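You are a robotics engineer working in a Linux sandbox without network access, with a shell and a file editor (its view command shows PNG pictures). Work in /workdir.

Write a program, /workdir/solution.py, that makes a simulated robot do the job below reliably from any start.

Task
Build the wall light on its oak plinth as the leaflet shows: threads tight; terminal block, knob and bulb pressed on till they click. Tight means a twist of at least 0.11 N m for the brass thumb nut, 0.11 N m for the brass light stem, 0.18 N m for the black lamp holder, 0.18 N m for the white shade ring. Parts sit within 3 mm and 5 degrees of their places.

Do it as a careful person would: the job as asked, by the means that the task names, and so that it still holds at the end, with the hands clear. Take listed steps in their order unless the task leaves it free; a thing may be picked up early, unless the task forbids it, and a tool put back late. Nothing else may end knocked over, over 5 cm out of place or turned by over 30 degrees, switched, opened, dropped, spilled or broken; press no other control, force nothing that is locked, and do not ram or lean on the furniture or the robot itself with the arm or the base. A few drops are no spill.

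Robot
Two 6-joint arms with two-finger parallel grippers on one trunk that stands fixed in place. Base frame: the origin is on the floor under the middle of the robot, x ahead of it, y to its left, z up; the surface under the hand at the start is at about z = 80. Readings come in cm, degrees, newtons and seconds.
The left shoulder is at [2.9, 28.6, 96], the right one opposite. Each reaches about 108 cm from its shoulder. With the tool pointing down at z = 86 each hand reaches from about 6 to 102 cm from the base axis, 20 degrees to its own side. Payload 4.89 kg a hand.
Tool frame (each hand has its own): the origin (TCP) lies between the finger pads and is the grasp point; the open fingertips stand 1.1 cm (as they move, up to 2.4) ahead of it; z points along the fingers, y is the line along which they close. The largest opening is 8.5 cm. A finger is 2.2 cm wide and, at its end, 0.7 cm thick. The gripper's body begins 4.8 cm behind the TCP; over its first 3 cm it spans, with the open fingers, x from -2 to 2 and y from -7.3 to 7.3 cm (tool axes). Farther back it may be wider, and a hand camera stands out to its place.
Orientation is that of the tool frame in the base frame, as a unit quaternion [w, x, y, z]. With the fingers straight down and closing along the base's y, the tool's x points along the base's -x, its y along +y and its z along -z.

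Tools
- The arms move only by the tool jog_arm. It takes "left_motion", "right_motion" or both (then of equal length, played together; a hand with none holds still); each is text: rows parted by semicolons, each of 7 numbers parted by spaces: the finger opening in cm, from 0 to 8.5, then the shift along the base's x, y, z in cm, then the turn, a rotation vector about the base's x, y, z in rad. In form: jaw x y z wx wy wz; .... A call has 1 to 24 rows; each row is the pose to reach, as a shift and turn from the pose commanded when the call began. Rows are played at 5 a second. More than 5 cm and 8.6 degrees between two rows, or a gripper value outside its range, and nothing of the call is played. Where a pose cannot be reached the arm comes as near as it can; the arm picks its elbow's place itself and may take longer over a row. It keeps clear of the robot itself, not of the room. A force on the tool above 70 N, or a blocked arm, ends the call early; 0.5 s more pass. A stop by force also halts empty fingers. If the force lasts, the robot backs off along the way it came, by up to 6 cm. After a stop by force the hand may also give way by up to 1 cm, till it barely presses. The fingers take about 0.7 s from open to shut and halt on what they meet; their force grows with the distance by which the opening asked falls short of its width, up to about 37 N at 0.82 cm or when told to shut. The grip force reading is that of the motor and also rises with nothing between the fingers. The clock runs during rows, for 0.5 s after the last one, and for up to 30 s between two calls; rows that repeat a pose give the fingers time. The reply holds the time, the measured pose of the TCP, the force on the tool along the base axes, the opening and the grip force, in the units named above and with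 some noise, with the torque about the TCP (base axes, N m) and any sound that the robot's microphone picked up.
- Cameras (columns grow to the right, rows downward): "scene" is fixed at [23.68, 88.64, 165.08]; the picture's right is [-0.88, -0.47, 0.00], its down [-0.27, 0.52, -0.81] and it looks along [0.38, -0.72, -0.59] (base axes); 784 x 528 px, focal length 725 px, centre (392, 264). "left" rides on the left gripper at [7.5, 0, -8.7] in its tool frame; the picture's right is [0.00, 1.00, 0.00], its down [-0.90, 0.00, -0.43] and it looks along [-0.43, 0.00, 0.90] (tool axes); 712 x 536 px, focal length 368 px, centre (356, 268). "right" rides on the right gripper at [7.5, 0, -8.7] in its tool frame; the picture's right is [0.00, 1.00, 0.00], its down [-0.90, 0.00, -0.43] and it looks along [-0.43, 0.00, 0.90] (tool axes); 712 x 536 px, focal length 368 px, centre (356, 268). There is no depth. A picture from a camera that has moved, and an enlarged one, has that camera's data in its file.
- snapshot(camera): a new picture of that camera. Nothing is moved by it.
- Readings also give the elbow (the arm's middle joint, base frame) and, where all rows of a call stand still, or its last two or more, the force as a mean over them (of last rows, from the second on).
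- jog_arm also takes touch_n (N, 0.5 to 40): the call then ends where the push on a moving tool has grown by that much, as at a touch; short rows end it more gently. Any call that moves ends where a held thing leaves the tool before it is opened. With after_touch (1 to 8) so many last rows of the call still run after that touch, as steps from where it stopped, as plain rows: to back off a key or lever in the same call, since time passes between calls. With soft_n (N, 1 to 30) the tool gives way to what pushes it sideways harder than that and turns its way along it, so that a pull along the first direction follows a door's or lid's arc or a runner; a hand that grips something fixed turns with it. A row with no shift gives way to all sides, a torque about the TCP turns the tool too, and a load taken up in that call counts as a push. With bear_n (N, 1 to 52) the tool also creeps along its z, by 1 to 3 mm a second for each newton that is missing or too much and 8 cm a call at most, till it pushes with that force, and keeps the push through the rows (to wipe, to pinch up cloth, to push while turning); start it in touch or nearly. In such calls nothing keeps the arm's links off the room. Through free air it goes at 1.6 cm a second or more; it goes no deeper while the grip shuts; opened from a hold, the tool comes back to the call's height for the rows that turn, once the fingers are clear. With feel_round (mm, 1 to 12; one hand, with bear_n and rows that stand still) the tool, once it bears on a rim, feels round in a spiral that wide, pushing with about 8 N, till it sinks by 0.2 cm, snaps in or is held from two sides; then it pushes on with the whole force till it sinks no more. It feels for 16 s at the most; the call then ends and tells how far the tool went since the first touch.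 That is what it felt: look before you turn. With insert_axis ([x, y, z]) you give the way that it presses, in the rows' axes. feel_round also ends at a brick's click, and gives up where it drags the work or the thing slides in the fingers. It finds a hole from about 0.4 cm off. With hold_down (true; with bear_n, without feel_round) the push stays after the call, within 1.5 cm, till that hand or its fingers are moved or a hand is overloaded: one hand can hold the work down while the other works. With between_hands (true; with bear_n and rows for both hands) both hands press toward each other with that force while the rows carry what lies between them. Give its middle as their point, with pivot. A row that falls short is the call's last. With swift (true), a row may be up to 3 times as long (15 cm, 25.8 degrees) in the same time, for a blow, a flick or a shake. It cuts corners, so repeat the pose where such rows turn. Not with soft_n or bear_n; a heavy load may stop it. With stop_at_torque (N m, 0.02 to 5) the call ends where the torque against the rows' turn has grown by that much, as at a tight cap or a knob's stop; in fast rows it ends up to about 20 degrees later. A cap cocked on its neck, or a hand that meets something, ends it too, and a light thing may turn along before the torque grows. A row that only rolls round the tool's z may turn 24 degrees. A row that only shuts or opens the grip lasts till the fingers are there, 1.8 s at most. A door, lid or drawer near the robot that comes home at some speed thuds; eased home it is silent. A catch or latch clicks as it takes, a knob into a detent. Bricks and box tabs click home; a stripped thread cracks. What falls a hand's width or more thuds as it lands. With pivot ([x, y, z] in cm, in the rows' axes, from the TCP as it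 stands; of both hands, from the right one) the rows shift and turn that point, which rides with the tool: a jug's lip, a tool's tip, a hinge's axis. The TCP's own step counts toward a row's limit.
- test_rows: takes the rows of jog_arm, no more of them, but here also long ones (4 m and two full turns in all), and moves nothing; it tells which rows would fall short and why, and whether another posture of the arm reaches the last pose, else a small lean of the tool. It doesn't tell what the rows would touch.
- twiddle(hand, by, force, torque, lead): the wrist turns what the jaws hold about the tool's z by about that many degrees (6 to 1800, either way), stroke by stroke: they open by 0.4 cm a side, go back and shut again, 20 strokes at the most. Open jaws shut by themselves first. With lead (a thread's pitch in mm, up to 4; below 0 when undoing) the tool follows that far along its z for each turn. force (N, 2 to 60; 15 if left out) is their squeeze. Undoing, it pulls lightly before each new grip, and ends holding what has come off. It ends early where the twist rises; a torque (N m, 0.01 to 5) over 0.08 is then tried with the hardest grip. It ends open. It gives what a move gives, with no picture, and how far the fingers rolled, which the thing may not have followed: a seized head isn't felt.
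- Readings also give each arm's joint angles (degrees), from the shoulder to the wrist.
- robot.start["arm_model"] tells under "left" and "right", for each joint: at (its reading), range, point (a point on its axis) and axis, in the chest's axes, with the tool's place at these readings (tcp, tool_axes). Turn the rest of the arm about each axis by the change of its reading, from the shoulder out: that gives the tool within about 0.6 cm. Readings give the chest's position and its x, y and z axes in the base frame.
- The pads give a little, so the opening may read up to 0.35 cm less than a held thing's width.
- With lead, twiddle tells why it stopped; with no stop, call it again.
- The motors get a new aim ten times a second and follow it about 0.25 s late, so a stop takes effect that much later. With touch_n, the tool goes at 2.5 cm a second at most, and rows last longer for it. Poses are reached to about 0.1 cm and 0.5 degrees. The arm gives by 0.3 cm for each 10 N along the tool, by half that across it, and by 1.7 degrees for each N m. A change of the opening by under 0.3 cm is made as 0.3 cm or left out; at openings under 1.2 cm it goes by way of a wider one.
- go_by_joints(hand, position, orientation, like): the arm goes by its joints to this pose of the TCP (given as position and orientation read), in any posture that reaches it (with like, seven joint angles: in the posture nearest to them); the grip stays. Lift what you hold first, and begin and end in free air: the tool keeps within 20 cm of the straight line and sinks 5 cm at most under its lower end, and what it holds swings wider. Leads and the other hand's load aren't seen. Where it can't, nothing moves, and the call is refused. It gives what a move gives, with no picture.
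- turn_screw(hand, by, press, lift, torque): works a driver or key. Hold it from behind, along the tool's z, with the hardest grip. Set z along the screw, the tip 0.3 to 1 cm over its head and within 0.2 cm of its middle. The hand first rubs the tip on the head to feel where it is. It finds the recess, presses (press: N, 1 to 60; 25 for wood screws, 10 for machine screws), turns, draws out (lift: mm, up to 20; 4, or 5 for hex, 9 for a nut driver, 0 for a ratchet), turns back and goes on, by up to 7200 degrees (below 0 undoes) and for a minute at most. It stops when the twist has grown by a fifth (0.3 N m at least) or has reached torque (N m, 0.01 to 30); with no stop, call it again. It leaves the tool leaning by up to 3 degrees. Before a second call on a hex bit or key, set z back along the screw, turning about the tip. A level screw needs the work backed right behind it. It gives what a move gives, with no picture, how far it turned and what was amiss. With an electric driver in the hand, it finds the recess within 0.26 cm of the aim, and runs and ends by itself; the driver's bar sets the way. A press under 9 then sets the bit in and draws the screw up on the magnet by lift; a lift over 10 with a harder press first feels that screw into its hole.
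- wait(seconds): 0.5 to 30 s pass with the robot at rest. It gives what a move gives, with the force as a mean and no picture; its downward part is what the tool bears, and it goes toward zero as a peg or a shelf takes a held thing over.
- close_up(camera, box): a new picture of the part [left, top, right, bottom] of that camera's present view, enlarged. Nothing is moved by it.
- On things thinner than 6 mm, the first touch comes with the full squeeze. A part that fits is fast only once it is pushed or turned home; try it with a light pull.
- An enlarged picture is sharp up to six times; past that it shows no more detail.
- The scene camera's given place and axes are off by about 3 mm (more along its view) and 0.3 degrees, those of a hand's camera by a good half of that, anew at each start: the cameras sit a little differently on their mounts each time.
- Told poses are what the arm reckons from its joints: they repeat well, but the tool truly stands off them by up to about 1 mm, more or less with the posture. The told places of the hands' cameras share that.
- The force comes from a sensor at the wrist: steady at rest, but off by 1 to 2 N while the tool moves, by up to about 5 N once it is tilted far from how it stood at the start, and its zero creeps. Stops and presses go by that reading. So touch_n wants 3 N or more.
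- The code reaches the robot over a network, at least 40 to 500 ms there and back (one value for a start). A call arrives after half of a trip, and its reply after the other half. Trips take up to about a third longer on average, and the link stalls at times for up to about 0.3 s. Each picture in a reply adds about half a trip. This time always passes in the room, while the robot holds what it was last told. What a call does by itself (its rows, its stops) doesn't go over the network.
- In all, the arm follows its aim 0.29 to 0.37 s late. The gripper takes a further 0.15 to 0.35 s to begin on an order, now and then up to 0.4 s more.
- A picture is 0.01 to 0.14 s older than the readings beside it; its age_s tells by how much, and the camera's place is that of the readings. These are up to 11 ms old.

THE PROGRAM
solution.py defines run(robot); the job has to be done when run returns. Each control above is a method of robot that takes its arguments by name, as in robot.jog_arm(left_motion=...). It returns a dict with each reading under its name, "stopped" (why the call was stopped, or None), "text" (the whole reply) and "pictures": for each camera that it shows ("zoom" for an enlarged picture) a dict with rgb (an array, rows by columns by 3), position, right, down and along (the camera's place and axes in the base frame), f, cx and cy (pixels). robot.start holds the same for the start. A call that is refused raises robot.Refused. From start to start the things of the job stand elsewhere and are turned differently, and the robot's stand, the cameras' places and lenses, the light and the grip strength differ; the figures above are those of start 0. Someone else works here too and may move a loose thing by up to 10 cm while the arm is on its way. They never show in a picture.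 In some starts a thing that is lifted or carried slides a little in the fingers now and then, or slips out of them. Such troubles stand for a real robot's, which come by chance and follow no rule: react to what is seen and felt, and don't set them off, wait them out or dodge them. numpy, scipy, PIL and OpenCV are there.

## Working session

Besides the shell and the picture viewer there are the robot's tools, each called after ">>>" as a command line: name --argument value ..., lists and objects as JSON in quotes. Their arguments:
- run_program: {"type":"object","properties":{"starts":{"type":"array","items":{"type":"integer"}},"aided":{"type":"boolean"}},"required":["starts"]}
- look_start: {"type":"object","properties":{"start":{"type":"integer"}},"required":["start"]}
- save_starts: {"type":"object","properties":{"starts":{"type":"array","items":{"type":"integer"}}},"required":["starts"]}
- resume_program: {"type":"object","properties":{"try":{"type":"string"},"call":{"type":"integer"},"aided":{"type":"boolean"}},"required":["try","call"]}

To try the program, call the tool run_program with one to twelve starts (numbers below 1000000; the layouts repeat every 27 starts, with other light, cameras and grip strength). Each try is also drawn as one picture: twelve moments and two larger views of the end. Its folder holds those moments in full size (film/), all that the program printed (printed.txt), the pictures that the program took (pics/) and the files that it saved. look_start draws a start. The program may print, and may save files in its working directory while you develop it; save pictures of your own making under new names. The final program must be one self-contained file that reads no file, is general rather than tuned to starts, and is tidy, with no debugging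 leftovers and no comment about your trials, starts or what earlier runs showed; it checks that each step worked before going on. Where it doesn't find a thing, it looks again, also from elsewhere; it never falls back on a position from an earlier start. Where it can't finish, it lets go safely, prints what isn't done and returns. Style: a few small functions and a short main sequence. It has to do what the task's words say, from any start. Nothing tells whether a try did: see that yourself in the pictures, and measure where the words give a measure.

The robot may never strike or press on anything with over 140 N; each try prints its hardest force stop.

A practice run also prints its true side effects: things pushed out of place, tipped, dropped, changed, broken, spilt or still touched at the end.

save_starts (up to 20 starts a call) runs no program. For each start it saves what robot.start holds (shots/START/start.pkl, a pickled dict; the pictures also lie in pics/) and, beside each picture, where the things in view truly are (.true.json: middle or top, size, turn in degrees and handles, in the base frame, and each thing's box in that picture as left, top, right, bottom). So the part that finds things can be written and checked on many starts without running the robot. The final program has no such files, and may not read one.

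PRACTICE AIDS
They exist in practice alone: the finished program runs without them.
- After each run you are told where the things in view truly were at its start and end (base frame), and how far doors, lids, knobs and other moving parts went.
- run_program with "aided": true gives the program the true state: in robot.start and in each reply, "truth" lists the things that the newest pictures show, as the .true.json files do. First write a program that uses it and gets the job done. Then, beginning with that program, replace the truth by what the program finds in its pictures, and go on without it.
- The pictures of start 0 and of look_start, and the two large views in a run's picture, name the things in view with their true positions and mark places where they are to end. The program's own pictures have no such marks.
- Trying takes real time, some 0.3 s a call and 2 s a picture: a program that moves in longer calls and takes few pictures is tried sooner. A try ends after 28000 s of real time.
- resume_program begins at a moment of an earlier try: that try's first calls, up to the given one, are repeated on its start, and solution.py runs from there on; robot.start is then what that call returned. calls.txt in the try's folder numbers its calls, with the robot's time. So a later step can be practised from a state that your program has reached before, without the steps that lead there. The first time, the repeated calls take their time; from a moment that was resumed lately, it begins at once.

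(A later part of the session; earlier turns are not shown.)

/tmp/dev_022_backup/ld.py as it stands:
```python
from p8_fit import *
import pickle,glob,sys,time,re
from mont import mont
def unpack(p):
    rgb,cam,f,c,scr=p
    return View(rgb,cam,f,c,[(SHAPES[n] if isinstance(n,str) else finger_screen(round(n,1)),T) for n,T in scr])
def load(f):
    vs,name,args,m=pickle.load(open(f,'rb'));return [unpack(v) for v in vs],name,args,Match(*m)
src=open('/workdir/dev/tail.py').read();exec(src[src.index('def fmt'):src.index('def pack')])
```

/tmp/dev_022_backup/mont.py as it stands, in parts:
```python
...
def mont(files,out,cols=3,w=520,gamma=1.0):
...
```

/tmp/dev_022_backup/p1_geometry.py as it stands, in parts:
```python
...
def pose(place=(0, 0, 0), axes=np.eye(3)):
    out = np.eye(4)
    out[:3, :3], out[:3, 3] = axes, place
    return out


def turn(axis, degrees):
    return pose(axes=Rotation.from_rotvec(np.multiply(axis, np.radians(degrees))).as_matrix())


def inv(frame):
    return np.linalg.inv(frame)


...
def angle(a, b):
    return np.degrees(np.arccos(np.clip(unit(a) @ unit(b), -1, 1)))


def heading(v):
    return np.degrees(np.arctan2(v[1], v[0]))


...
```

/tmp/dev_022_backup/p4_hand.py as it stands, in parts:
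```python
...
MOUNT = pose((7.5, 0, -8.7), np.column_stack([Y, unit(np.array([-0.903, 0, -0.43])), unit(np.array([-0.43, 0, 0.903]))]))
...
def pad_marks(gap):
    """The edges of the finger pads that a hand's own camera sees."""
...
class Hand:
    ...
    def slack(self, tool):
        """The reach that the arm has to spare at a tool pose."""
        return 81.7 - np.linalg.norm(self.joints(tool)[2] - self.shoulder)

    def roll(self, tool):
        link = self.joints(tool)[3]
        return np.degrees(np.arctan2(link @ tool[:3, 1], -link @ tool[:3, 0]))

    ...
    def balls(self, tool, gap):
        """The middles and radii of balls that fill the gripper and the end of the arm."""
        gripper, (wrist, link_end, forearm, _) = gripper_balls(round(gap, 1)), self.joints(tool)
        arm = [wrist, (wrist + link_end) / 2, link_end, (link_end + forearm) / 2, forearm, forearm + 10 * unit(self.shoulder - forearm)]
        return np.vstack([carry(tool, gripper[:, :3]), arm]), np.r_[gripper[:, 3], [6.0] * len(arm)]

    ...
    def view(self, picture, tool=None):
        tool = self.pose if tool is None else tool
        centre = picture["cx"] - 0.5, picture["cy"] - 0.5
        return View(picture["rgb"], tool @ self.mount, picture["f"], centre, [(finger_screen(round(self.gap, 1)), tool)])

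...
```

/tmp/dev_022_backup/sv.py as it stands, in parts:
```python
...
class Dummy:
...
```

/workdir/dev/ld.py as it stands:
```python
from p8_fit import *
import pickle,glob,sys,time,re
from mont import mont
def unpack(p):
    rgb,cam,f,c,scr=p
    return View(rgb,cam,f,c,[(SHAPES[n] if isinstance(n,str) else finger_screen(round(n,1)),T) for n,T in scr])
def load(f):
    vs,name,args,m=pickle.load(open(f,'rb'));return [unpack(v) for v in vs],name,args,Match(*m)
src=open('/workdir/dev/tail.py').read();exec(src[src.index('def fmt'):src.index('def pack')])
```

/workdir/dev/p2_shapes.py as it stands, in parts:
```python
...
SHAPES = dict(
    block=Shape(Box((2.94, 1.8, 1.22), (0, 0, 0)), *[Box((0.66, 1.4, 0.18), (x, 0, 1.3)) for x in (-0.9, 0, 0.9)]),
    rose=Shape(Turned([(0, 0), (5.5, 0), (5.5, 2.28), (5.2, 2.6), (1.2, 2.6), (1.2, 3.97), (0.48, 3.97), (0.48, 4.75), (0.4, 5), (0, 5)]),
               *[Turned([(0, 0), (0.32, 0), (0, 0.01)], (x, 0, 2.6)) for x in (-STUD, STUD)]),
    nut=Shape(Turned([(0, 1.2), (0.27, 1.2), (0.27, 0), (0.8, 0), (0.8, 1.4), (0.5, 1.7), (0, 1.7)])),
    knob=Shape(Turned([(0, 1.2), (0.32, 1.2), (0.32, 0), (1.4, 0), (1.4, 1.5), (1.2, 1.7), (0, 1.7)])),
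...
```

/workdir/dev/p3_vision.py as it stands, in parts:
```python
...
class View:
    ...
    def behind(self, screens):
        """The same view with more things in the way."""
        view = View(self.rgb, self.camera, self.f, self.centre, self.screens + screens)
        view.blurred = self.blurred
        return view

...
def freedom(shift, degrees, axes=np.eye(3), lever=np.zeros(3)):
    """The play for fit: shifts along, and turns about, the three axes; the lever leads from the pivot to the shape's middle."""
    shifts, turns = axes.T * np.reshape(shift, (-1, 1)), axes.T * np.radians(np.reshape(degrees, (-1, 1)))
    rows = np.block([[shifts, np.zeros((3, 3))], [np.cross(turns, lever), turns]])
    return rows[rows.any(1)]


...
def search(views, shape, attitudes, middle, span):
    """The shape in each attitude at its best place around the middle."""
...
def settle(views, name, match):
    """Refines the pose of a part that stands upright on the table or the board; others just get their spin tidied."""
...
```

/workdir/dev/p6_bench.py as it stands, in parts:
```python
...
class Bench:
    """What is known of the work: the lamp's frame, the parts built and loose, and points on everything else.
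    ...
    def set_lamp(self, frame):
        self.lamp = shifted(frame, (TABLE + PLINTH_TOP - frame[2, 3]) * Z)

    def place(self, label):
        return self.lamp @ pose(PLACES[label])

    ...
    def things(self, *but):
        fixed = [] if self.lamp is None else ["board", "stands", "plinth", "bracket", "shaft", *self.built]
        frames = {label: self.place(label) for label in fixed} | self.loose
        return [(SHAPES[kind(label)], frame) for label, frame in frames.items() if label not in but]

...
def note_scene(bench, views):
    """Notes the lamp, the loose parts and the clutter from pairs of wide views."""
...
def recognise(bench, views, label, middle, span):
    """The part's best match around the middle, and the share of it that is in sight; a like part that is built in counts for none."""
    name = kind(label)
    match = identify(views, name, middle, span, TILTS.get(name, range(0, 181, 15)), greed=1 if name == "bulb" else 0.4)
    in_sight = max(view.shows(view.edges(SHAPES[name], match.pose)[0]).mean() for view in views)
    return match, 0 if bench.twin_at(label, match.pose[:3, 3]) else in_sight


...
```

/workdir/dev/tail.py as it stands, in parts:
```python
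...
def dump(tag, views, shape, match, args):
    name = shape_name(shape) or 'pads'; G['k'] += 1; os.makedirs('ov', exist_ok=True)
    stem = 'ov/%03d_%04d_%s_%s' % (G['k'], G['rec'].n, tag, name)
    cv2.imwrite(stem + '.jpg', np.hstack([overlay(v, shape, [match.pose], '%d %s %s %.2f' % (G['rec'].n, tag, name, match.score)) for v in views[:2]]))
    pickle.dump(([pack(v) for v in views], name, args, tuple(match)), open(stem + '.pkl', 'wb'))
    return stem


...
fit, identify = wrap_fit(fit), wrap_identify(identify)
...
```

View /workdir/runs/034_start380/film.png

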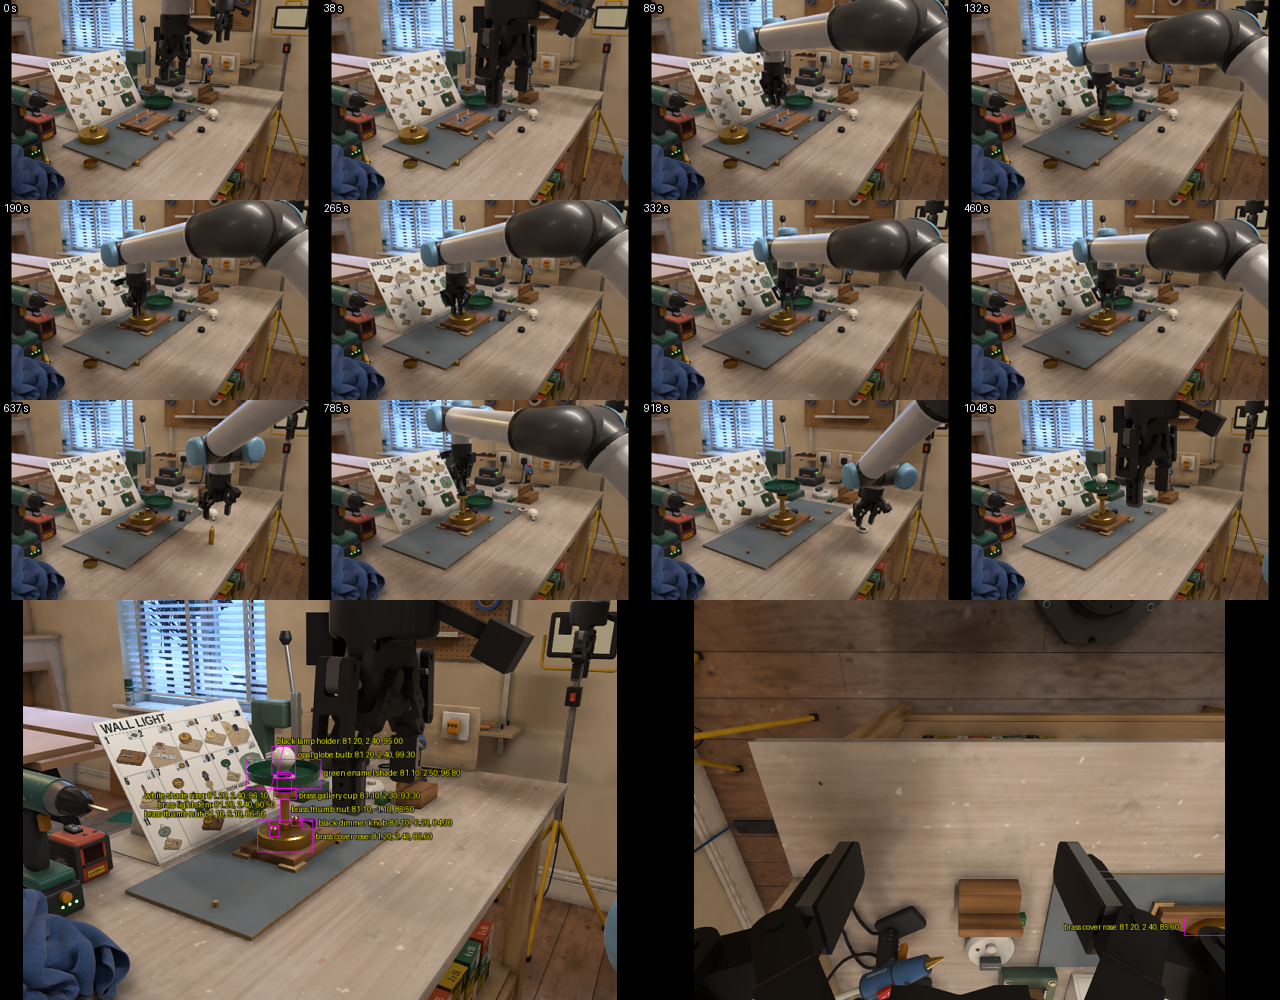

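View /workdir/runs/034_start365/film.png

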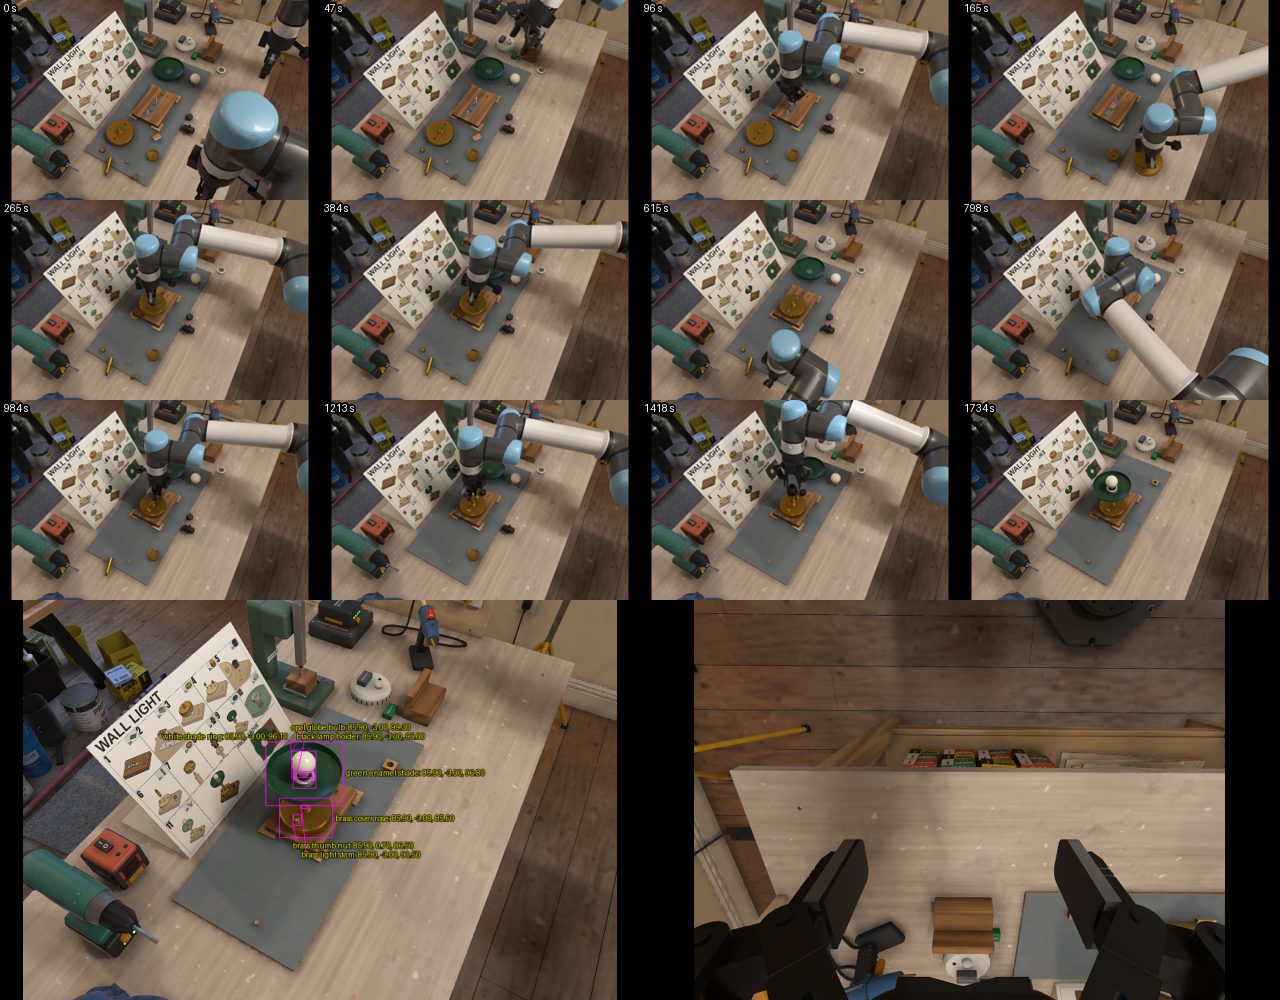

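```bash
cd /workdir; cat dev/mont.py; cat dev/t_353b.py; sed -n 55,330p runs/034_start365/calls.txt | grep -v test_rows | awk '{printf "%s:%s:%s ", $1,$2,substr($4,1,3)}'; echo; ls runs/034_start365/pics/*.png | sed -n 18,100p | xargs -n1 basename | tr '\n' ' '
```

```text
import sys,cv2,numpy as np,os
def mont(files,out,cols=3,w=520,gamma=1.0):
    ims=[]
    for f in files:
        im=cv2.imread(f) if isinstance(f,str) else f
        im=cv2.resize(im,(w,int(round(im.shape[0]*w/im.shape[1]))),interpolation=cv2.INTER_AREA)
        if gamma!=1: im=(255*(im/255.)**gamma).astype(np.uint8)
        if isinstance(f,str): cv2.putText(im,os.path.basename(f)[:-4],(4,14),0,0.45,(0,255,255),1)
        ims.append(im)
    h=max(i.shape[0] for i in ims)
    ims=[np.pad(i,((0,h-i.shape[0]),(0,0),(0,0))) for i in ims]
    while len(ims)%cols: ims.append(np.zeros_like(ims[0]))
    cv2.imwrite(out,np.vstack([np.hstack(ims[i:i+cols]) for i in range(0,len(ims),cols)]))
if __name__=='__main__':
    mont(sys.argv[5:],sys.argv[1],int(sys.argv[2]),int(sys.argv[3]),float(sys.argv[4]))
from ld import *
from sv import Dummy
import json, ld
from PIL import Image
np.set_printoptions(legacy='1.25')
d='../runs/033_start353/pics/'
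b=Bench(Dummy()); h=b.hands[0]
b.lamp,b.loose,b.clutter=pickle.load(open('/tmp/s353.pkl','rb')); b.lost=False
b.built=['block','rose','nut1','nut2','knob']
for l in b.built: b.loose.pop(l,None)
def load(n):
    f=d+n+'_zoom.json'; j=json.load(open(f)); cam=pose(j['position'],Rotation.from_matrix(np.column_stack([j['right'],j['down'],j['along']])).as_matrix())
    tool=cam@inv(MOUNT); j['rgb']=np.array(Image.open(f[:-4]+'png').convert('RGB')); h.gap=8.5
    return h.view(j,tool),tool
(v1,t1),(v2,t2)=load('343'),load('346')
m,_=recognise(b,[v1,v2],'stem',np.array([90.9,40.3,80.9]),1.5); b.loose['stem']=settle([v1,v2],'stem',m); print(m.score,b.middle('stem').round(1))
tree=cKDTree(b.clutter[(b.clutter[:,1]>30)&(b.clutter[:,0]<104)&(b.clutter[:,1]<50)])
def play(poses,jaw=None,**o):
    way=[h.aim]+poses; fine=[t for a,c in zip(way,way[1:]) for t in h.line(a,c,0.7)]; res=[]
    for t in fine:
        mid,rad=h.balls(t,8.5); dd,ii=tree.query(mid); c=dd-rad; k=c.argmin(); res.append((round(c[k],1),k-len(c),t[:3,3].round(1),round(h.roll(t)),tree.data[ii[k]].round(1)))
    print('play',len(poses),o,'corners',[p[:3,3].round(0) for p,q in zip(poses,poses[1:]) if np.allclose(p,q)]); print('    min',min(res,key=lambda r:r[0]))
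    h.aim=h.pose=poses[-1]; return True
h.play=play; h.can_play=lambda *a:True
h.aim=h.pose=h.rest; travel(b,h,t1,8.5); travel(b,h,t2,8.5)
hand,g,op,direct=best_grasp(b,'stem'); print(hand.side,g[1:],op)
tool,back=b.loose['stem']@g.hold,way_back('stem',g)
travel(b,h,tool@back,op); h.move(tool)
h.held,h.grasp,h.gap='stem',g,g.width; b.loose.pop('stem'); h.move(shifted(tool@back,(1+tool[2,2])*Z))
travel(b,h,shifted(landing(b,h,'stem',g,b.obstacles()),2*Z))
56:74.5:jog 57:74.7:clo 59:76.9:jog 60:77.0:clo 62:82.5:jog 63:84.5:jog 64:85.8:jog 65:87.4:jog 67:91.0:jog 68:91.1:clo 70:93.9:jog 71:94.0:clo 72:95.6:jog 73:98.6:jog 74:100.4:jog 75:107.8:jog 76:109.6:jog 77:111.8:jog 78:113.3:jog 79:113.5:clo 81:119.3:jog 83:124.7:jog 84:124.8:clo 86:126.9:jog 87:127.1:clo 89:130.3:jog 90:132.8:jog 91:134.2:jog 92:136.0:jog 94:140.0:jog 95:140.1:clo 96:142.0:jog 97:144.2:jog 98:145.6:jog 99:147.3:jog 101:151.5:jog 103:156.4:jog 104:156.6:clo 106:158.6:jog 107:158.7:clo 109:162.2:jog 110:164.7:jog 111:166.3:jog 112:168.0:jog 114:171.5:jog 115:171.7:clo 117:174.2:jog 118:174.4:clo 119:176.0:jog 120:178.4:jog 121:180.2:jog 122:184.6:jog 123:185.9:jog 124:187.7:jog 125:187.8:clo 127:190.6:jog 128:190.8:clo 130:192.8:jog 131:193.0:clo 133:195.9:jog 134:196.0:clo 136:198.1:jog 137:198.2:clo 139:201.3:jog 140:203.8:jog 141:205.4:jog 142:207.1:jog 144:209.7:jog 145:209.8:clo 147:212.3:jog 148:212.4:clo 149:214.0:jog 150:216.4:jog 151:218.2:jog 152:231.7:jog 153:233.6:jog 155:236.1:jog 156:236.2:clo 158:238.7:jog 159:238.8:clo 160:240.2:jog 161:241.2:jog 162:243.0:jog 163:244.7:jog 164:246.5:jog 165:248.2:jog 166:265.4:jog 167:267.1:jog 169:271.4:jog 170:271.6:clo 171:273.5:jog 172:275.8:jog 173:277.2:jog 174:278.9:jog 176:281.3:jog 177:281.4:clo 179:283.3:jog 180:283.5:clo 182:286.6:jog 183:289.2:jog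 184:290.8:jog 185:292.5:jog 187:296.2:jog 188:296.4:clo 190:298.7:jog 191:298.8:clo 192:300.4:jog 193:302.9:jog 194:304.6:jog 195:306.4:jog 196:308.1:jog 197:309.9:jog 198:311.2:jog 199:313.0:jog 200:313.1:clo 202:315.6:jog 203:315.7:clo 205:317.8:jog 206:318.0:clo 208:321.0:jog 209:321.1:clo 211:323.2:jog 212:323.4:clo 214:327.0:jog 215:329.6:jog 216:331.1:jog 217:332.9:jog 219:335.3:jog 220:335.4:clo 222:337.9:jog 223:338.0:clo 224:339.6:jog 225:342.0:jog 226:343.8:jog 227:354.4:jog 228:356.4:jog 230:358.7:jog 231:358.9:clo 233:361.2:jog 234:361.4:clo 235:362.9:jog 236:365.4:jog 237:367.1:jog 238:384.3:jog 239:386.0:jog 241:388.4:jog 242:388.6:clo 244:391.0:jog 245:391.1:clo 246:392.7:jog 247:395.1:jog 248:396.9:jog 249:413.8:jog 250:415.6:jog 252:419.8:jog 253:420.0:clo 254:421.9:jog 255:424.1:jog 256:425.4:jog 257:427.2:jog 259:429.4:jog 260:429.5:clo 262:431.4:jog 263:431.6:clo 265:435.0:jog 266:437.6:jog 267:439.1:jog 268:440.9:jog 270:444.5:jog 271:444.6:clo 273:447.0:jog 274:447.1:clo 275:448.7:jog 276:451.1:jog 277:452.9:jog 278:457.3:jog 279:458.6:jog 280:460.4:jog 281:460.5:clo 283:463.0:jog 284:463.1:clo 286:465.2:jog 287:465.4:clo 289:468.3:jog 290:468.5:clo 292:470.5:jog 293:470.7:clo 295:474.4:jog 296:477.0:jog 297:478.4:jog 298:480.1:jog 300:482.9:jog 301:483.1:clo 303:485.5:jog 304:485.6:clo 305:487.2:jog 306:489.6:jog 307:491.4:jog 308:500.7:jog 309:502.6:jog 311:505.6:jog 312:505.7:clo 314:508.2:jog 315:508.4:clo 316:510.0:jog 317:512.9:jog 318:514.6:jog 319:521.4:jog 320:523.3:jog 322:526.0:jog 323:526.1:clo 325:528.8:jog 326:529.0:clo 327:530.8:jog 328:533.5:jog 329:535.3:jog 330:552.4:jog 
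052_right.png 056_right.png 059_right.png 063_right.png 067_zoom.png 071_zoom.png 081_zoom.png 084_zoom.png 094_zoom.png 101_zoom.png 104_zoom.png 114_zoom.png 125_zoom.png 128_zoom.png 137_zoom.png 141_zoom.png 149_zoom.png 152_zoom.png 155_zoom.png 159_zoom.png 162_zoom.png 171_zoom.png 174_zoom.png 184_zoom.png 187_zoom.png 200_zoom.png 208_zoom.png 211_zoom.png 220_zoom.png 223_zoom.png 233_zoom.png 236_zoom.png 239_zoom.png 242_zoom.png 245_zoom.png 254_zoom.png 257_zoom.png 266_zoom.png 269_zoom.png 278_zoom.png 281_zoom.png 290_zoom.png 297_zoom.png 300_zoom.png 309_zoom.png 312_zoom.png 319_zoom.png 323_zoom.png 326_zoom.png 329_zoom.png 332_zoom.png 340_zoom.png 343_zoom.png 352_zoom.png 355_zoom.png 364_zoom.png 367_zoom.png 376_zoom.png 383_zoom.png 386_zoom.png 395_zoom.png 398_zoom.png 404_zoom.png 409_zoom.png 412_zoom.png 421_zoom.png 424_zoom.png 544_zoom.png 547_zoom.png 550_zoom.png 558_zoom.png 567_zoom.png 570_zoom.png 579_zoom.png 582_zoom.png 645_zoom.png 648_zoom.png 651_zoom.png 659_zoom.png 663_zoom.png 671_zoom.png 676_zoom.png 679_zoom.png 
```

```bash
cd /workdir/runs/034_start365/pics; python3 /workdir/dev/mont.py /tmp/m365.png 5 300 0.8 $(for n in 081 084 094 125 128 137 141 149 152 155 159 162 171 174 184 187 200 208 211 220 223 233 236 239 242; do echo ${n}_zoom.png; done)
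```

```text
(no output)
```

View /tmp/m365.png

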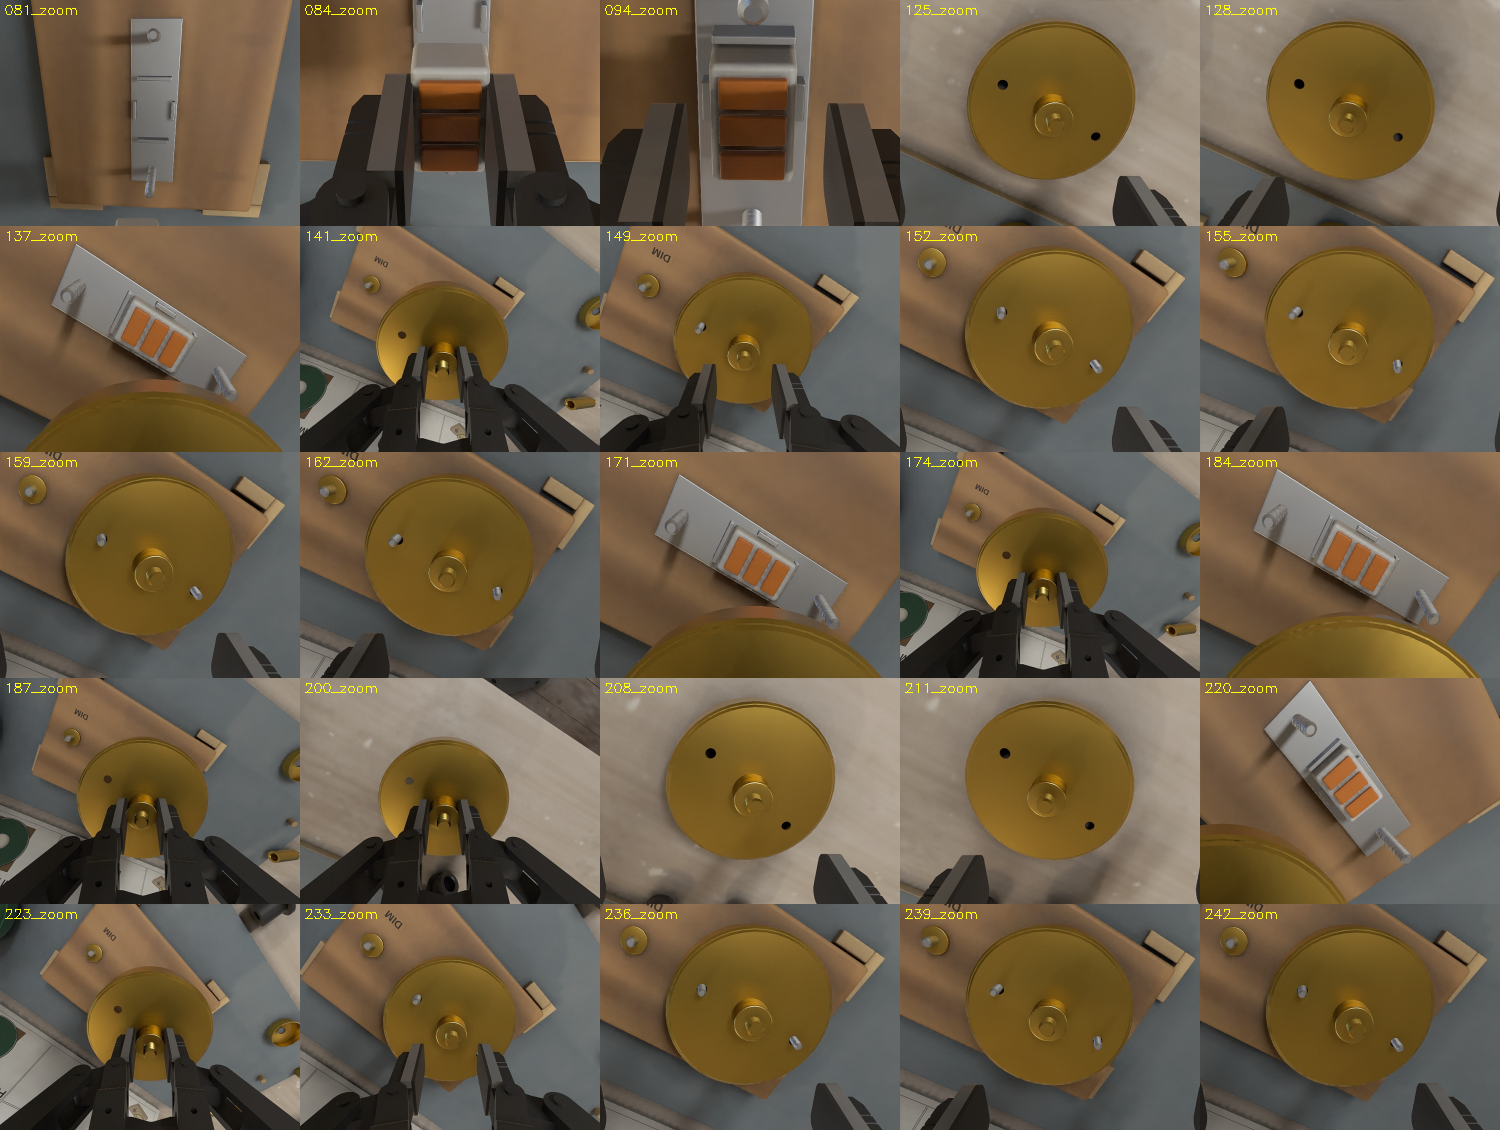

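```bash
cd /workdir/dev; cat ld.py; cat sv.py | head -40; ls ../runs/034_start365/pics/*.png | head -8; cat ../runs/034_start365/pics/149_zoom.json
```

```text
from p8_fit import *
import pickle,glob,sys,time,re
from mont import mont
def unpack(p):
    rgb,cam,f,c,scr=p
    return View(rgb,cam,f,c,[(SHAPES[n] if isinstance(n,str) else finger_screen(round(n,1)),T) for n,T in scr])
def load(f):
    vs,name,args,m=pickle.load(open(f,'rb'));return [unpack(v) for v in vs],name,args,Match(*m)
src=open('/workdir/dev/tail.py').read();exec(src[src.index('def fmt'):src.index('def pack')])
from p8_fit import *
from dbg import draw,fmt
import pickle,json,glob,time,sys
STARTS=[108,109,110,111,113,114,116,117,120,122,123,130]
PL=json.load(open('/workdir/dev/plinths.json'));PL['19']=[86,-5]
def old_survey(s):
    return [View(rgb,cam,f,c-.5,[(finger_screen(round(gap,1)),tool)]) for rgb,cam,f,c,tool,gap in pickle.load(open('/workdir/runs/013_start%d/survey.pkl'%s,'rb'))]
NAMES={'brass cover rose':'rose','brass gallery cup':'cup','green enamel shade':'shade','lever terminal block':'block','brass thumb nut':'nut','black dimmer knob':'knob','brass light stem':'stem','black lamp holder':'holder','white shade ring':'ring','opal globe bulb':'bulb'}
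def parts(s):
    out=[]
    for f in sorted(glob.glob('/workdir/shots/%d/pics/*.true.json'%(s%27))):
        for t in json.load(open(f))['things']:
            if t['name'] in NAMES and not any(np.allclose(t['centre'],o[1],atol=.3) for o in out): out.append((NAMES[t['name']],np.array(t['centre']),t['yaw'],t['tilt']))
    return out
class Dummy:
    def __init__(s,n=0): s.start=pickle.load(open('/workdir/shots/%d/start.pkl'%n,'rb'))
def hmap(P,res=.2):
    H=np.full((int(80/res),int(150/res)),np.nan)
    i=((112-P[:,0])/res).astype(int);j=((75-P[:,1])/res).astype(int);k=(i>=0)&(i<H.shape[0])&(j>=0)&(j<H.shape[1])
    o=np.argsort(P[k,2]);H[i[k][o],j[k][o]]=P[k,2][o]
    H=cv2.dilate(np.nan_to_num(H).astype(np.float32),np.ones((2,2)))
    im=cv2.applyColorMap(np.clip(np.sqrt(np.clip(H-79.7,0,30)/30)*255,0,255).astype(np.uint8),cv2.COLORMAP_TURBO);im[H==0]=0
    return im
../runs/034_start365/pics/000_left.png
../runs/034_start365/pics/000_right.png
../runs/034_start365/pics/000_scene.png
../runs/034_start365/pics/001_zoom.png
../runs/034_start365/pics/002_zoom.png
../runs/034_start365/pics/008_left.png
../runs/034_start365/pics/011_left.png
../runs/034_start365/pics/015_left.png
{"position": [79.08, -6.24, 101.01], "right": [-0.4954, 0.8684, -0.0208], "down": [0.7743, 0.4523, 0.4426], "along": [0.3938, 0.2032, -0.8965], "f": 513.1, "cx": 338.6, "cy": 281.9, "age_s": 0.03}
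```

```bash
cd /workdir/dev; cat dbg.py | head -30; cat > t_365.py <<'E'
from ld import *
from sv import Dummy
from dbg import draw
import json
from PIL import Image
np.set_printoptions(legacy='1.25',suppress=True)
d='../runs/034_start365/pics/'
b=Bench(Dummy(14)); H=dict(left=b.hands[0],right=b.hands[1])
def load(n,h,gap=8.5):
    f=glob.glob(d+n+'_*.json')[0]; j=json.load(open(f)); cam=pose(j['position'],Rotation.from_matrix(np.column_stack([j['right'],j['down'],j['along']])).as_matrix())
    tool=cam@inv(MOUNT); j['rgb']=np.array(Image.open(f[:-4]+'png').convert('RGB')); h.gap=gap; h.pose=h.aim=tool
    return h.view(j,tool)
for n,h in (('001',H['left']),('002',H['right'])):
    v=load(n,h,8.53); v.screens=[]; m=fit([v],pad_marks(8.53),h.pose,freedom(0.3,0),0.6,0.06); h.mount=inv(m.pose)@h.pose@h.mount; print(h.side,m.score,(h.mount-MOUNT)[:3,3].round(3))
h=H['right']
def show(t,T,s=None): print(t,T[:3,3].round(2),'head %.1f tilt %.1f'%(heading(T[:3,0]),angle(T[:3,2],Z)),'' if s is None else 'score %.2f'%s)
b.set_lamp(pose((86,-2.5,83.1))@turn(Z,90)); b.built=['block']
if __name__=='__main__':
  for a,c in ('152','155'),('159','162'),('236','239'),('242','245'),('326','329'),('332','340'):
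    vs=[load(n,h).behind(b.things('rose','board')) for n in (a,c)]
    m,_=recognise(b,vs,'rose',np.array([86,-2.7,85.6]),1.1); show('rose '+a,m.pose,m.score); show('   settled',settle(vs,'rose',m))
  for a in '081','137','171','184','220','254','266','278','309','319':
    v=load(a,h,2.4); print(a,'tool',h.pose[:3,3].round(1),'tilt %.1f'%angle(h.pose[:3,2],-Z),'roll %.0f'%h.roll(h.pose))
    m=fit([v.behind(b.things('bracket','board','plinth'))],SHAPES['bracket'],b.place('bracket'),freedom((0.3,0.3,0.07),(0,0,1)),0.6,0.08); show('   bracket',m.pose,m.score)
E
python3 t_365.py
```

```text
from p3_vision import *
import json
from mont import mont
def mkview(c):
    A=np.array([c['right'],c['down'],c['along']],float).T
    u,_,vt=np.linalg.svd(A)
    return View(np.ascontiguousarray(c['rgb']),pose(c['position'],u@vt),c['f'],(c['cx'],c['cy']))
def loadview(f):
    c=json.load(open(f+'.json'));c['rgb']=cv2.imread(f+'.png')[:,:,::-1];return mkview(c)
def draw(v,items,crop=True,gamma=.75,text=None,size=500):
    im=(255*(v.rgb[:,:,::-1]/255.)**gamma).astype(np.uint8).copy()
    px=[]
    for k,(sh,T) in enumerate(items):
        p,_=sh.edges(carry(inv(T),v.eye));p=carry(T,p);p=p[v.shows(p)]
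        px.append(v.project(p)[0])
    o=np.zeros(2);s=1
    if crop and px and len(np.vstack(px)):
        a=np.vstack(px);c=(a.min(0)+a.max(0))/2;h=(a.max(0)-a.min(0)).max()*.62+4
        s=size/(2*h);o=c-h
        im=cv2.warpAffine(im,np.array([[s,0,-o[0]*s],[0,s,-o[1]*s]]),(size,size),flags=cv2.INTER_CUBIC)
    for k,q in enumerate(px):
        for x,y in (q-o)*s: cv2.circle(im,(int(round(x*16)),int(round(y*16))),20,[(255,0,255),(255,255,0),(0,0,255)][k%3],-1,cv2.LINE_AA,4)
    if text: cv2.putText(im,text,(4,18),0,.55,(0,0,0),3);cv2.putText(im,text,(4,18),0,.55,(0,255,255),1)
    return im
def fmt(T): return 'p %s tilt %.1f dir %.0f yaw %.1f'%(T[:3,3].round(3),angle(T[:3,2],Z),heading(T[:3,2]),heading(T[:3,0]))
left 0.6583725725363334 [ 0.164 -0.067  0.049]
right 0.7437686956477758 [ 0.056 -0.082 -0.184]
rose 152 [86.1  -2.72 83.57] head -0.3 tilt 3.7 score 0.59
   settled [86.1  -2.72 83.57] head 99.7 tilt 3.7 
rose 159 [86.1  -2.71 83.59] head 178.6 tilt 3.6 score 0.59
   settled [86.1  -2.71 83.59] head -79.4 tilt 3.6 
rose 236 [86.   -2.85 83.57] head -0.2 tilt 3.5 score 0.58
   settled [86.   -2.85 83.57] head 100.8 tilt 3.5 
rose 242 [86.   -2.87 83.56] head -120.6 tilt 3.6 score 0.58
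   settled [86.   -2.87 83.56] head -79.7 tilt 3.6 
rose 326 [85.89 -2.66 83.58] head 120.1 tilt 3.5 score 0.60
   settled [85.89 -2.66 83.58] head -77.9 tilt 3.5 
rose 332 [85.89 -2.64 83.58] head 119.7 tilt 3.6 score 0.36
   settled [85.89 -2.64 83.58] head -111.2 tilt 3.6 
081 tool [86.1  2.  93. ] tilt 6.2 roll -70
   bracket [86.05 -2.64 83.19] head 89.9 tilt 0.0 score 0.66
137 tool [90.  -0.4 95.1] tilt 11.8 roll -12
   bracket [86.03 -2.83 83.2 ] head 89.6 tilt 0.0 score 0.43
171 tool [90.  -0.6 95.1] tilt 12.0 roll -12
   bracket [86.06 -2.8  83.22] head 89.6 tilt 0.0 score 0.43
184 tool [90.  -0.7 95.1] tilt 11.9 roll -12
   bracket [85.98 -2.95 83.19] head 89.8 tilt 0.0 score 0.42
220 tool [92.6 -3.3 95.2] tilt 14.0 roll -29
   bracket [85.91 -2.82 83.22] head 89.8 tilt 0.0 score 0.42
254 tool [90.2 -1.7 95.1] tilt 9.9 roll 2
   bracket [85.98 -2.91 83.18] head 89.9 tilt 0.0 score 0.46
266 tool [90.3 -1.7 95.2] tilt 10.3 roll 2
   bracket [85.88 -2.73 83.16] head 89.9 tilt 0.0 score 0.46
278 tool [89.9 -1.8 95.7] tilt 11.0 roll 3
   bracket [85.85 -2.74 83.17] head 89.8 tilt 0.0 score 0.47
309 tool [90.2 -4.  95.2] tilt 8.1 roll 31
   bracket [85.83 -2.77 83.14] head 89.8 tilt 0.0 score 0.46
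319 tool [85.6 -2.7 92.4] tilt 0.9 roll 32
   bracket [85.85 -2.66 83.08] head 89.9 tilt 0.0 score 0.06
```

```bash
cd /workdir/dev; cat > t_365b.py <<'E'
from t_365 import *
ims=[]
for a,c in (('152','155'),('236','239'),('409','412'),('421','424')):
    vs=[load(n,h).behind(b.things('rose','board')) for n in (a,c)]
    m,_=recognise(b,vs,'rose',np.array([86,-2.7,85.6]),1.1); show('rose '+a,m.pose,m.score)
    ims.append(cv2.imread(d+a+'_zoom.png'))
ims=[d+n+'_zoom.png' for n in ('152','236','398','404','421','424')]
mont(ims,'/tmp/m365b.png',3,520,0.8)
for a in '141','174','187','223','257','269','281','312','343','355','367','386','398':
    v=load(a,h,2.4); print(a,'tool',h.pose[:3,3].round(2),'tilt %.1f'%angle(h.pose[:3,2],-Z),'roll %.0f'%h.roll(h.pose),'slack %.1f'%h.slack(h.pose))
E
python3 t_365b.py; sed -n 330,372p ../runs/034_start365/calls.txt | grep -v test_rows | awk '{printf "%s:%s:%s ", $1,$2,substr($4,1,3)}'
```

```text
left 0.6583725725363334 [ 0.164 -0.067  0.049]
right 0.7437686956477758 [ 0.056 -0.082 -0.184]
rose 152 [86.1  -2.72 83.57] head -0.3 tilt 3.7 score 0.59
rose 236 [86.   -2.85 83.57] head -0.2 tilt 3.5 score 0.58
rose 409 [85.52 -1.23 82.33] head -120.0 tilt 30.0 score 0.00
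rose 421 [85.77 -2.89 83.39] head -4.1 tilt 0.2 score 0.49
141 tool [86.1  -2.67 93.22] tilt 0.2 roll -12 slack 0.6
174 tool [86.08 -2.83 93.17] tilt 0.3 roll -12 slack 0.7
187 tool [86.07 -2.84 93.13] tilt 0.2 roll -12 slack 0.7
223 tool [85.96 -2.97 93.19] tilt 0.3 roll -28 slack 0.9
257 tool [85.92 -2.87 93.14] tilt 0.1 roll 2 slack 0.9
269 tool [85.89 -3.02 93.15] tilt 0.2 roll 3 slack 1.0
281 tool [85.46 -2.88 93.19] tilt 7.1 roll 3 slack 4.5
312 tool [85.92 -2.75 93.12] tilt 0.2 roll 33 slack 0.9
343 tool [85.89 -2.68 93.18] tilt 0.1 roll 62 slack 0.8
355 tool [85.81 -2.69 93.16] tilt 0.7 roll 63 slack 0.9
367 tool [85.53 -2.6  93.13] tilt 8.7 roll 65 slack 2.3
386 tool [58.26 -5.22 92.09] tilt 0.4 roll 53 slack 25.6
398 tool [85.72 -2.96 93.22] tilt 0.3 roll 48 slack 1.2
330:552.4:jog 331:554.4:jog 333:558.9:jog 334:559.0:clo 335:560.9:jog 336:563.4:jog 337:564.5:jog 338:566.3:jog 340:568.9:jog 341:569.1:clo 343:571.0:jog 344:571.1:clo 346:574.2:jog 347:576.8:jog 348:578.3:jog 349:580.1:jog 351:584.0:jog 352:584.2:clo 354:587.1:jog 355:587.2:clo 356:588.8:jog 357:593.1:jog 358:594.9:jog 359:597.0:jog 360:598.8:jog 361:599.0:clo 363:604.4:jog 365:608.9:jog 366:609.0:clo 368:611.1:jog 369:611.2:clo 371:614.9:jog 372:616.8:jog 
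```

View /tmp/m365b.png

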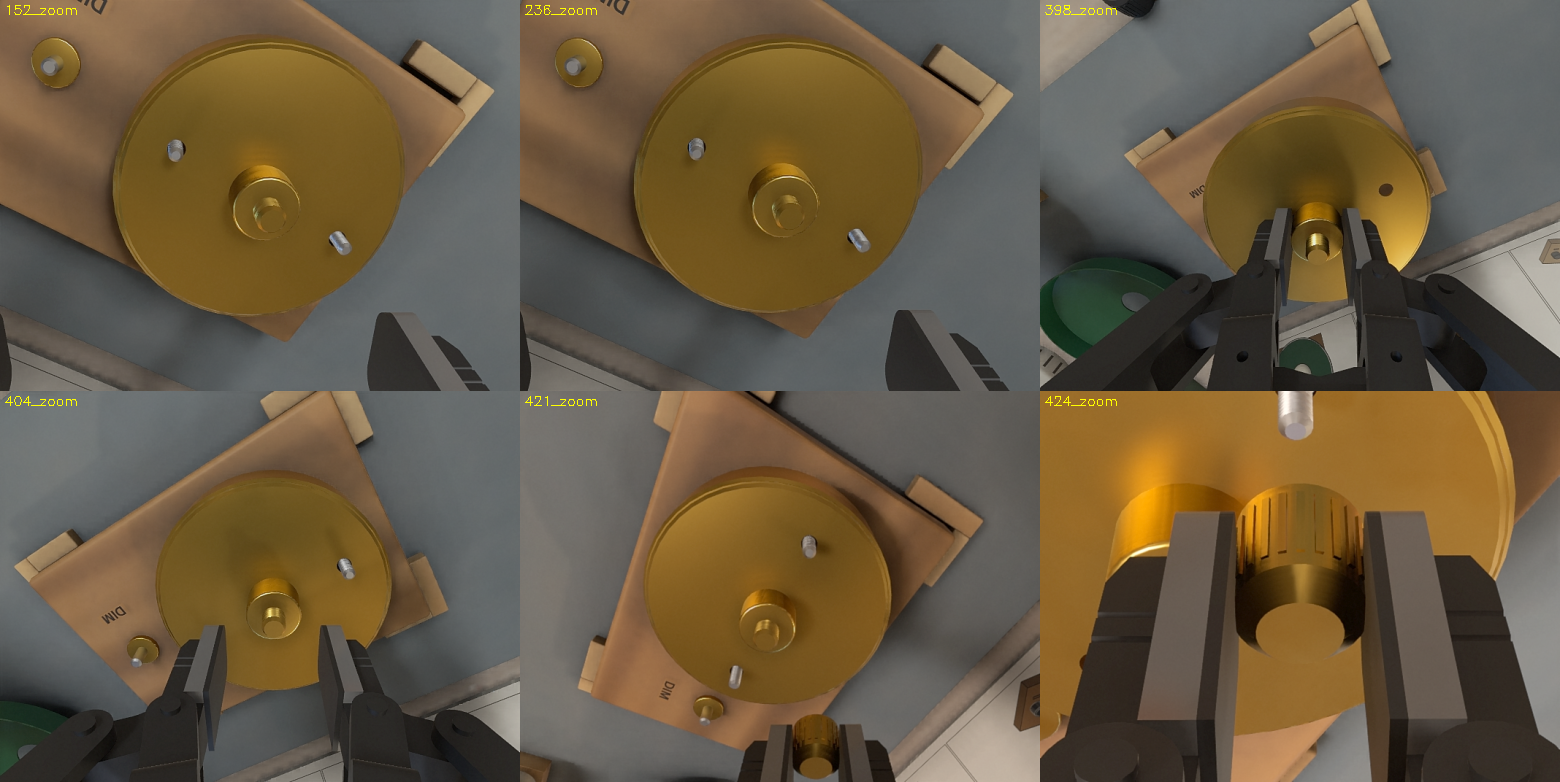

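```bash
cd /workdir/dev; cat > t_380.py <<'E'
from ld import *
from sv import Dummy
import json
from PIL import Image
np.set_printoptions(legacy='1.25',suppress=True)
d='../runs/034_start380/pics/'
b=Bench(Dummy(2)); H=dict(left=b.hands[0],right=b.hands[1])
def load(f,h):
    j=json.load(open(f)); cam=pose(j['position'],Rotation.from_matrix(np.column_stack([j['right'],j['down'],j['along']])).as_matrix())
    tool=cam@inv(MOUNT); j['rgb']=np.array(Image.open(f[:-4]+'png').convert('RGB')); h.gap=8.5
    return h.view(j,tool),tool
fs=[f for f in sorted(glob.glob(d+'*.json')) if re.search(r'_(left|right).json',f) and not f.endswith(('000_left.json','000_right.json'))]
print([f[-14:-5] for f in fs])
views=[load(f,H[re.search('_(left|right)',f).group(1)])[0] for f in fs[:16]]
note_scene(b,views)
def near(cl,name):
    p=cl[(cl[:,0]<98)&(cl[:,1]>33)&(cl[:,1]<50)&(cl[:,2]>95)]
    print(name,[(x,len(q),q[:,1].min().round(1),q[:,1].max().round(1),q[:,2].min().round(1),q[:,2].max().round(1)) for x in range(78,94,2) for q in [p[(p[:,0]>=x)&(p[:,0]<x+2)]] if len(q)])
near(b.clutter,'380')
pickle.dump((b.lamp,b.loose,b.clutter),open('/tmp/s380.pkl','wb'))
tree=cKDTree(b.clutter[(b.clutter[:,2]>95)&(b.clutter[:,1]>30)&(b.clutter[:,0]<98)])
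for f in sorted(glob.glob(d+'*_zoom.json')):
    v,tool=load(f,H['left'])
    if tool[1,3]>22 and tool[0,3]>60:
        mid,rad=H['left'].balls(tool,8.5); c=tree.query(mid)[0]-rad
        print(f[-13:-5],tool[:3,3].round(1),'tilt %.0f'%angle(tool[:3,2],-Z),'roll %.0f'%H['left'].roll(tool),'clear %.1f'%c.min(),c.argmin()-len(c))
E
python3 t_380.py; sed -n 270,400p ../runs/034_start380/calls.txt | grep -v test_rows | awk '{printf "%s:%s:%s ", $1,$2,substr($4,1,3)}'
```

```text
['/008_left', '/011_left', '/015_left', '/018_left', '/021_left', '/025_left', '/028_left', '/031_left', '037_right', '040_right', '044_right', '048_right', '051_right', '055_right', '058_right', '061_right']
380 [(80, 1, 40.9, 40.9, 100.2, 100.2), (82, 12, 40.5, 41.6, 100.5, 101.2), (84, 18, 40.1, 41.4, 100.8, 101.3), (86, 97, 38.7, 43.0, 99.3, 102.8), (88, 89, 38.3, 42.8, 96.7, 103.3), (90, 96, 37.9, 43.4, 95.2, 102.9), (92, 127, 37.9, 43.9, 95.2, 103.7)]
101_zoom [88.5 23.4 92.7] tilt 0 roll -34 clear 8.8 -34
211_zoom [68.3 23.7 85.4] tilt 0 roll -5 clear 17.6 -9
215_zoom [68.3 29.1 85.4] tilt 0 roll 0 clear 13.8 -10
391_zoom [85.8 36.6 84.7] tilt 45 roll 123 clear 3.1 -8
394_zoom [90.5 33.9 84.7] tilt 45 roll 121 clear 3.8 -8
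503_zoom [81.2 34.3 86.4] tilt 0 roll -56 clear 2.3 -10
506_zoom [76.5 36.9 86.3] tilt 0 roll -53 clear 2.8 -11
270:433.1:jog 271:434.5:jog 272:435.8:jog 273:437.1:jog 274:438.4:jog 275:439.7:jog 276:441.1:jog 277:442.4:jog 278:443.7:jog 279:445.0:jog 280:447.2:jog 281:448.6:jog 282:451.3:jog 283:453.6:jog 284:454.9:jog 285:456.2:jog 286:457.1:jog 287:458.4:jog 288:459.7:jog 289:461.0:jog 290:462.3:jog 291:463.7:jog 292:465.0:jog 293:466.3:jog 294:467.6:jog 295:469.0:jog 296:470.3:jog 297:471.7:jog 298:473.0:jog 299:474.3:jog 300:475.6:jog 301:477.1:jog 302:478.4:jog 303:479.8:jog 304:481.1:jog 305:482.4:jog 306:483.7:jog 307:485.0:jog 308:486.3:jog 309:487.9:jog 310:489.3:jog 311:490.6:jog 312:491.9:jog 313:493.2:jog 314:494.5:jog 315:496.1:jog 316:496.1:clo 318:501.4:jog 320:505.5:jog 321:505.6:clo 323:507.4:jog 324:507.4:clo 326:510.2:jog 327:512.3:jog 328:514.3:jog 329:515.8:jog 331:519.9:jog 332:520.0:clo 334:522.5:jog 335:522.6:clo 336:524.0:jog 337:527.0:jog 338:528.7:jog 339:530.4:jog 340:532.1:jog 341:533.7:jog 342:533.7:clo 344:539.0:jog 346:545.6:jog 347:547.1:jog 348:547.2:clo 350:549.3:jog 351:549.4:clo 353:557.4:jog 354:561.3:jog 355:563.2:jog 356:565.4:jog 357:566.9:jog 359:572.6:jog 360:572.6:clo 361:574.5:jog 362:576.7:jog 363:578.0:jog 364:579.5:jog 366:582.2:jog 367:582.3:clo 369:584.0:jog 370:584.1:clo 372:588.7:jog 373:591.0:jog 374:592.4:jog 375:594.1:jog 377:596.4:jog 378:597.7:jog 379:599.4:jog 381:602.5:jog 382:602.5:clo 384:604.3:jog 385:604.3:clo 387:607.2:jog 388:607.3:clo 390:609.0:jog 391:609.0:clo 393:614.7:jog 394:617.0:jog 395:618.5:jog 396:620.2:jog 398:625.3:jog 399:625.3:clo 400:627.2:jog 
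```

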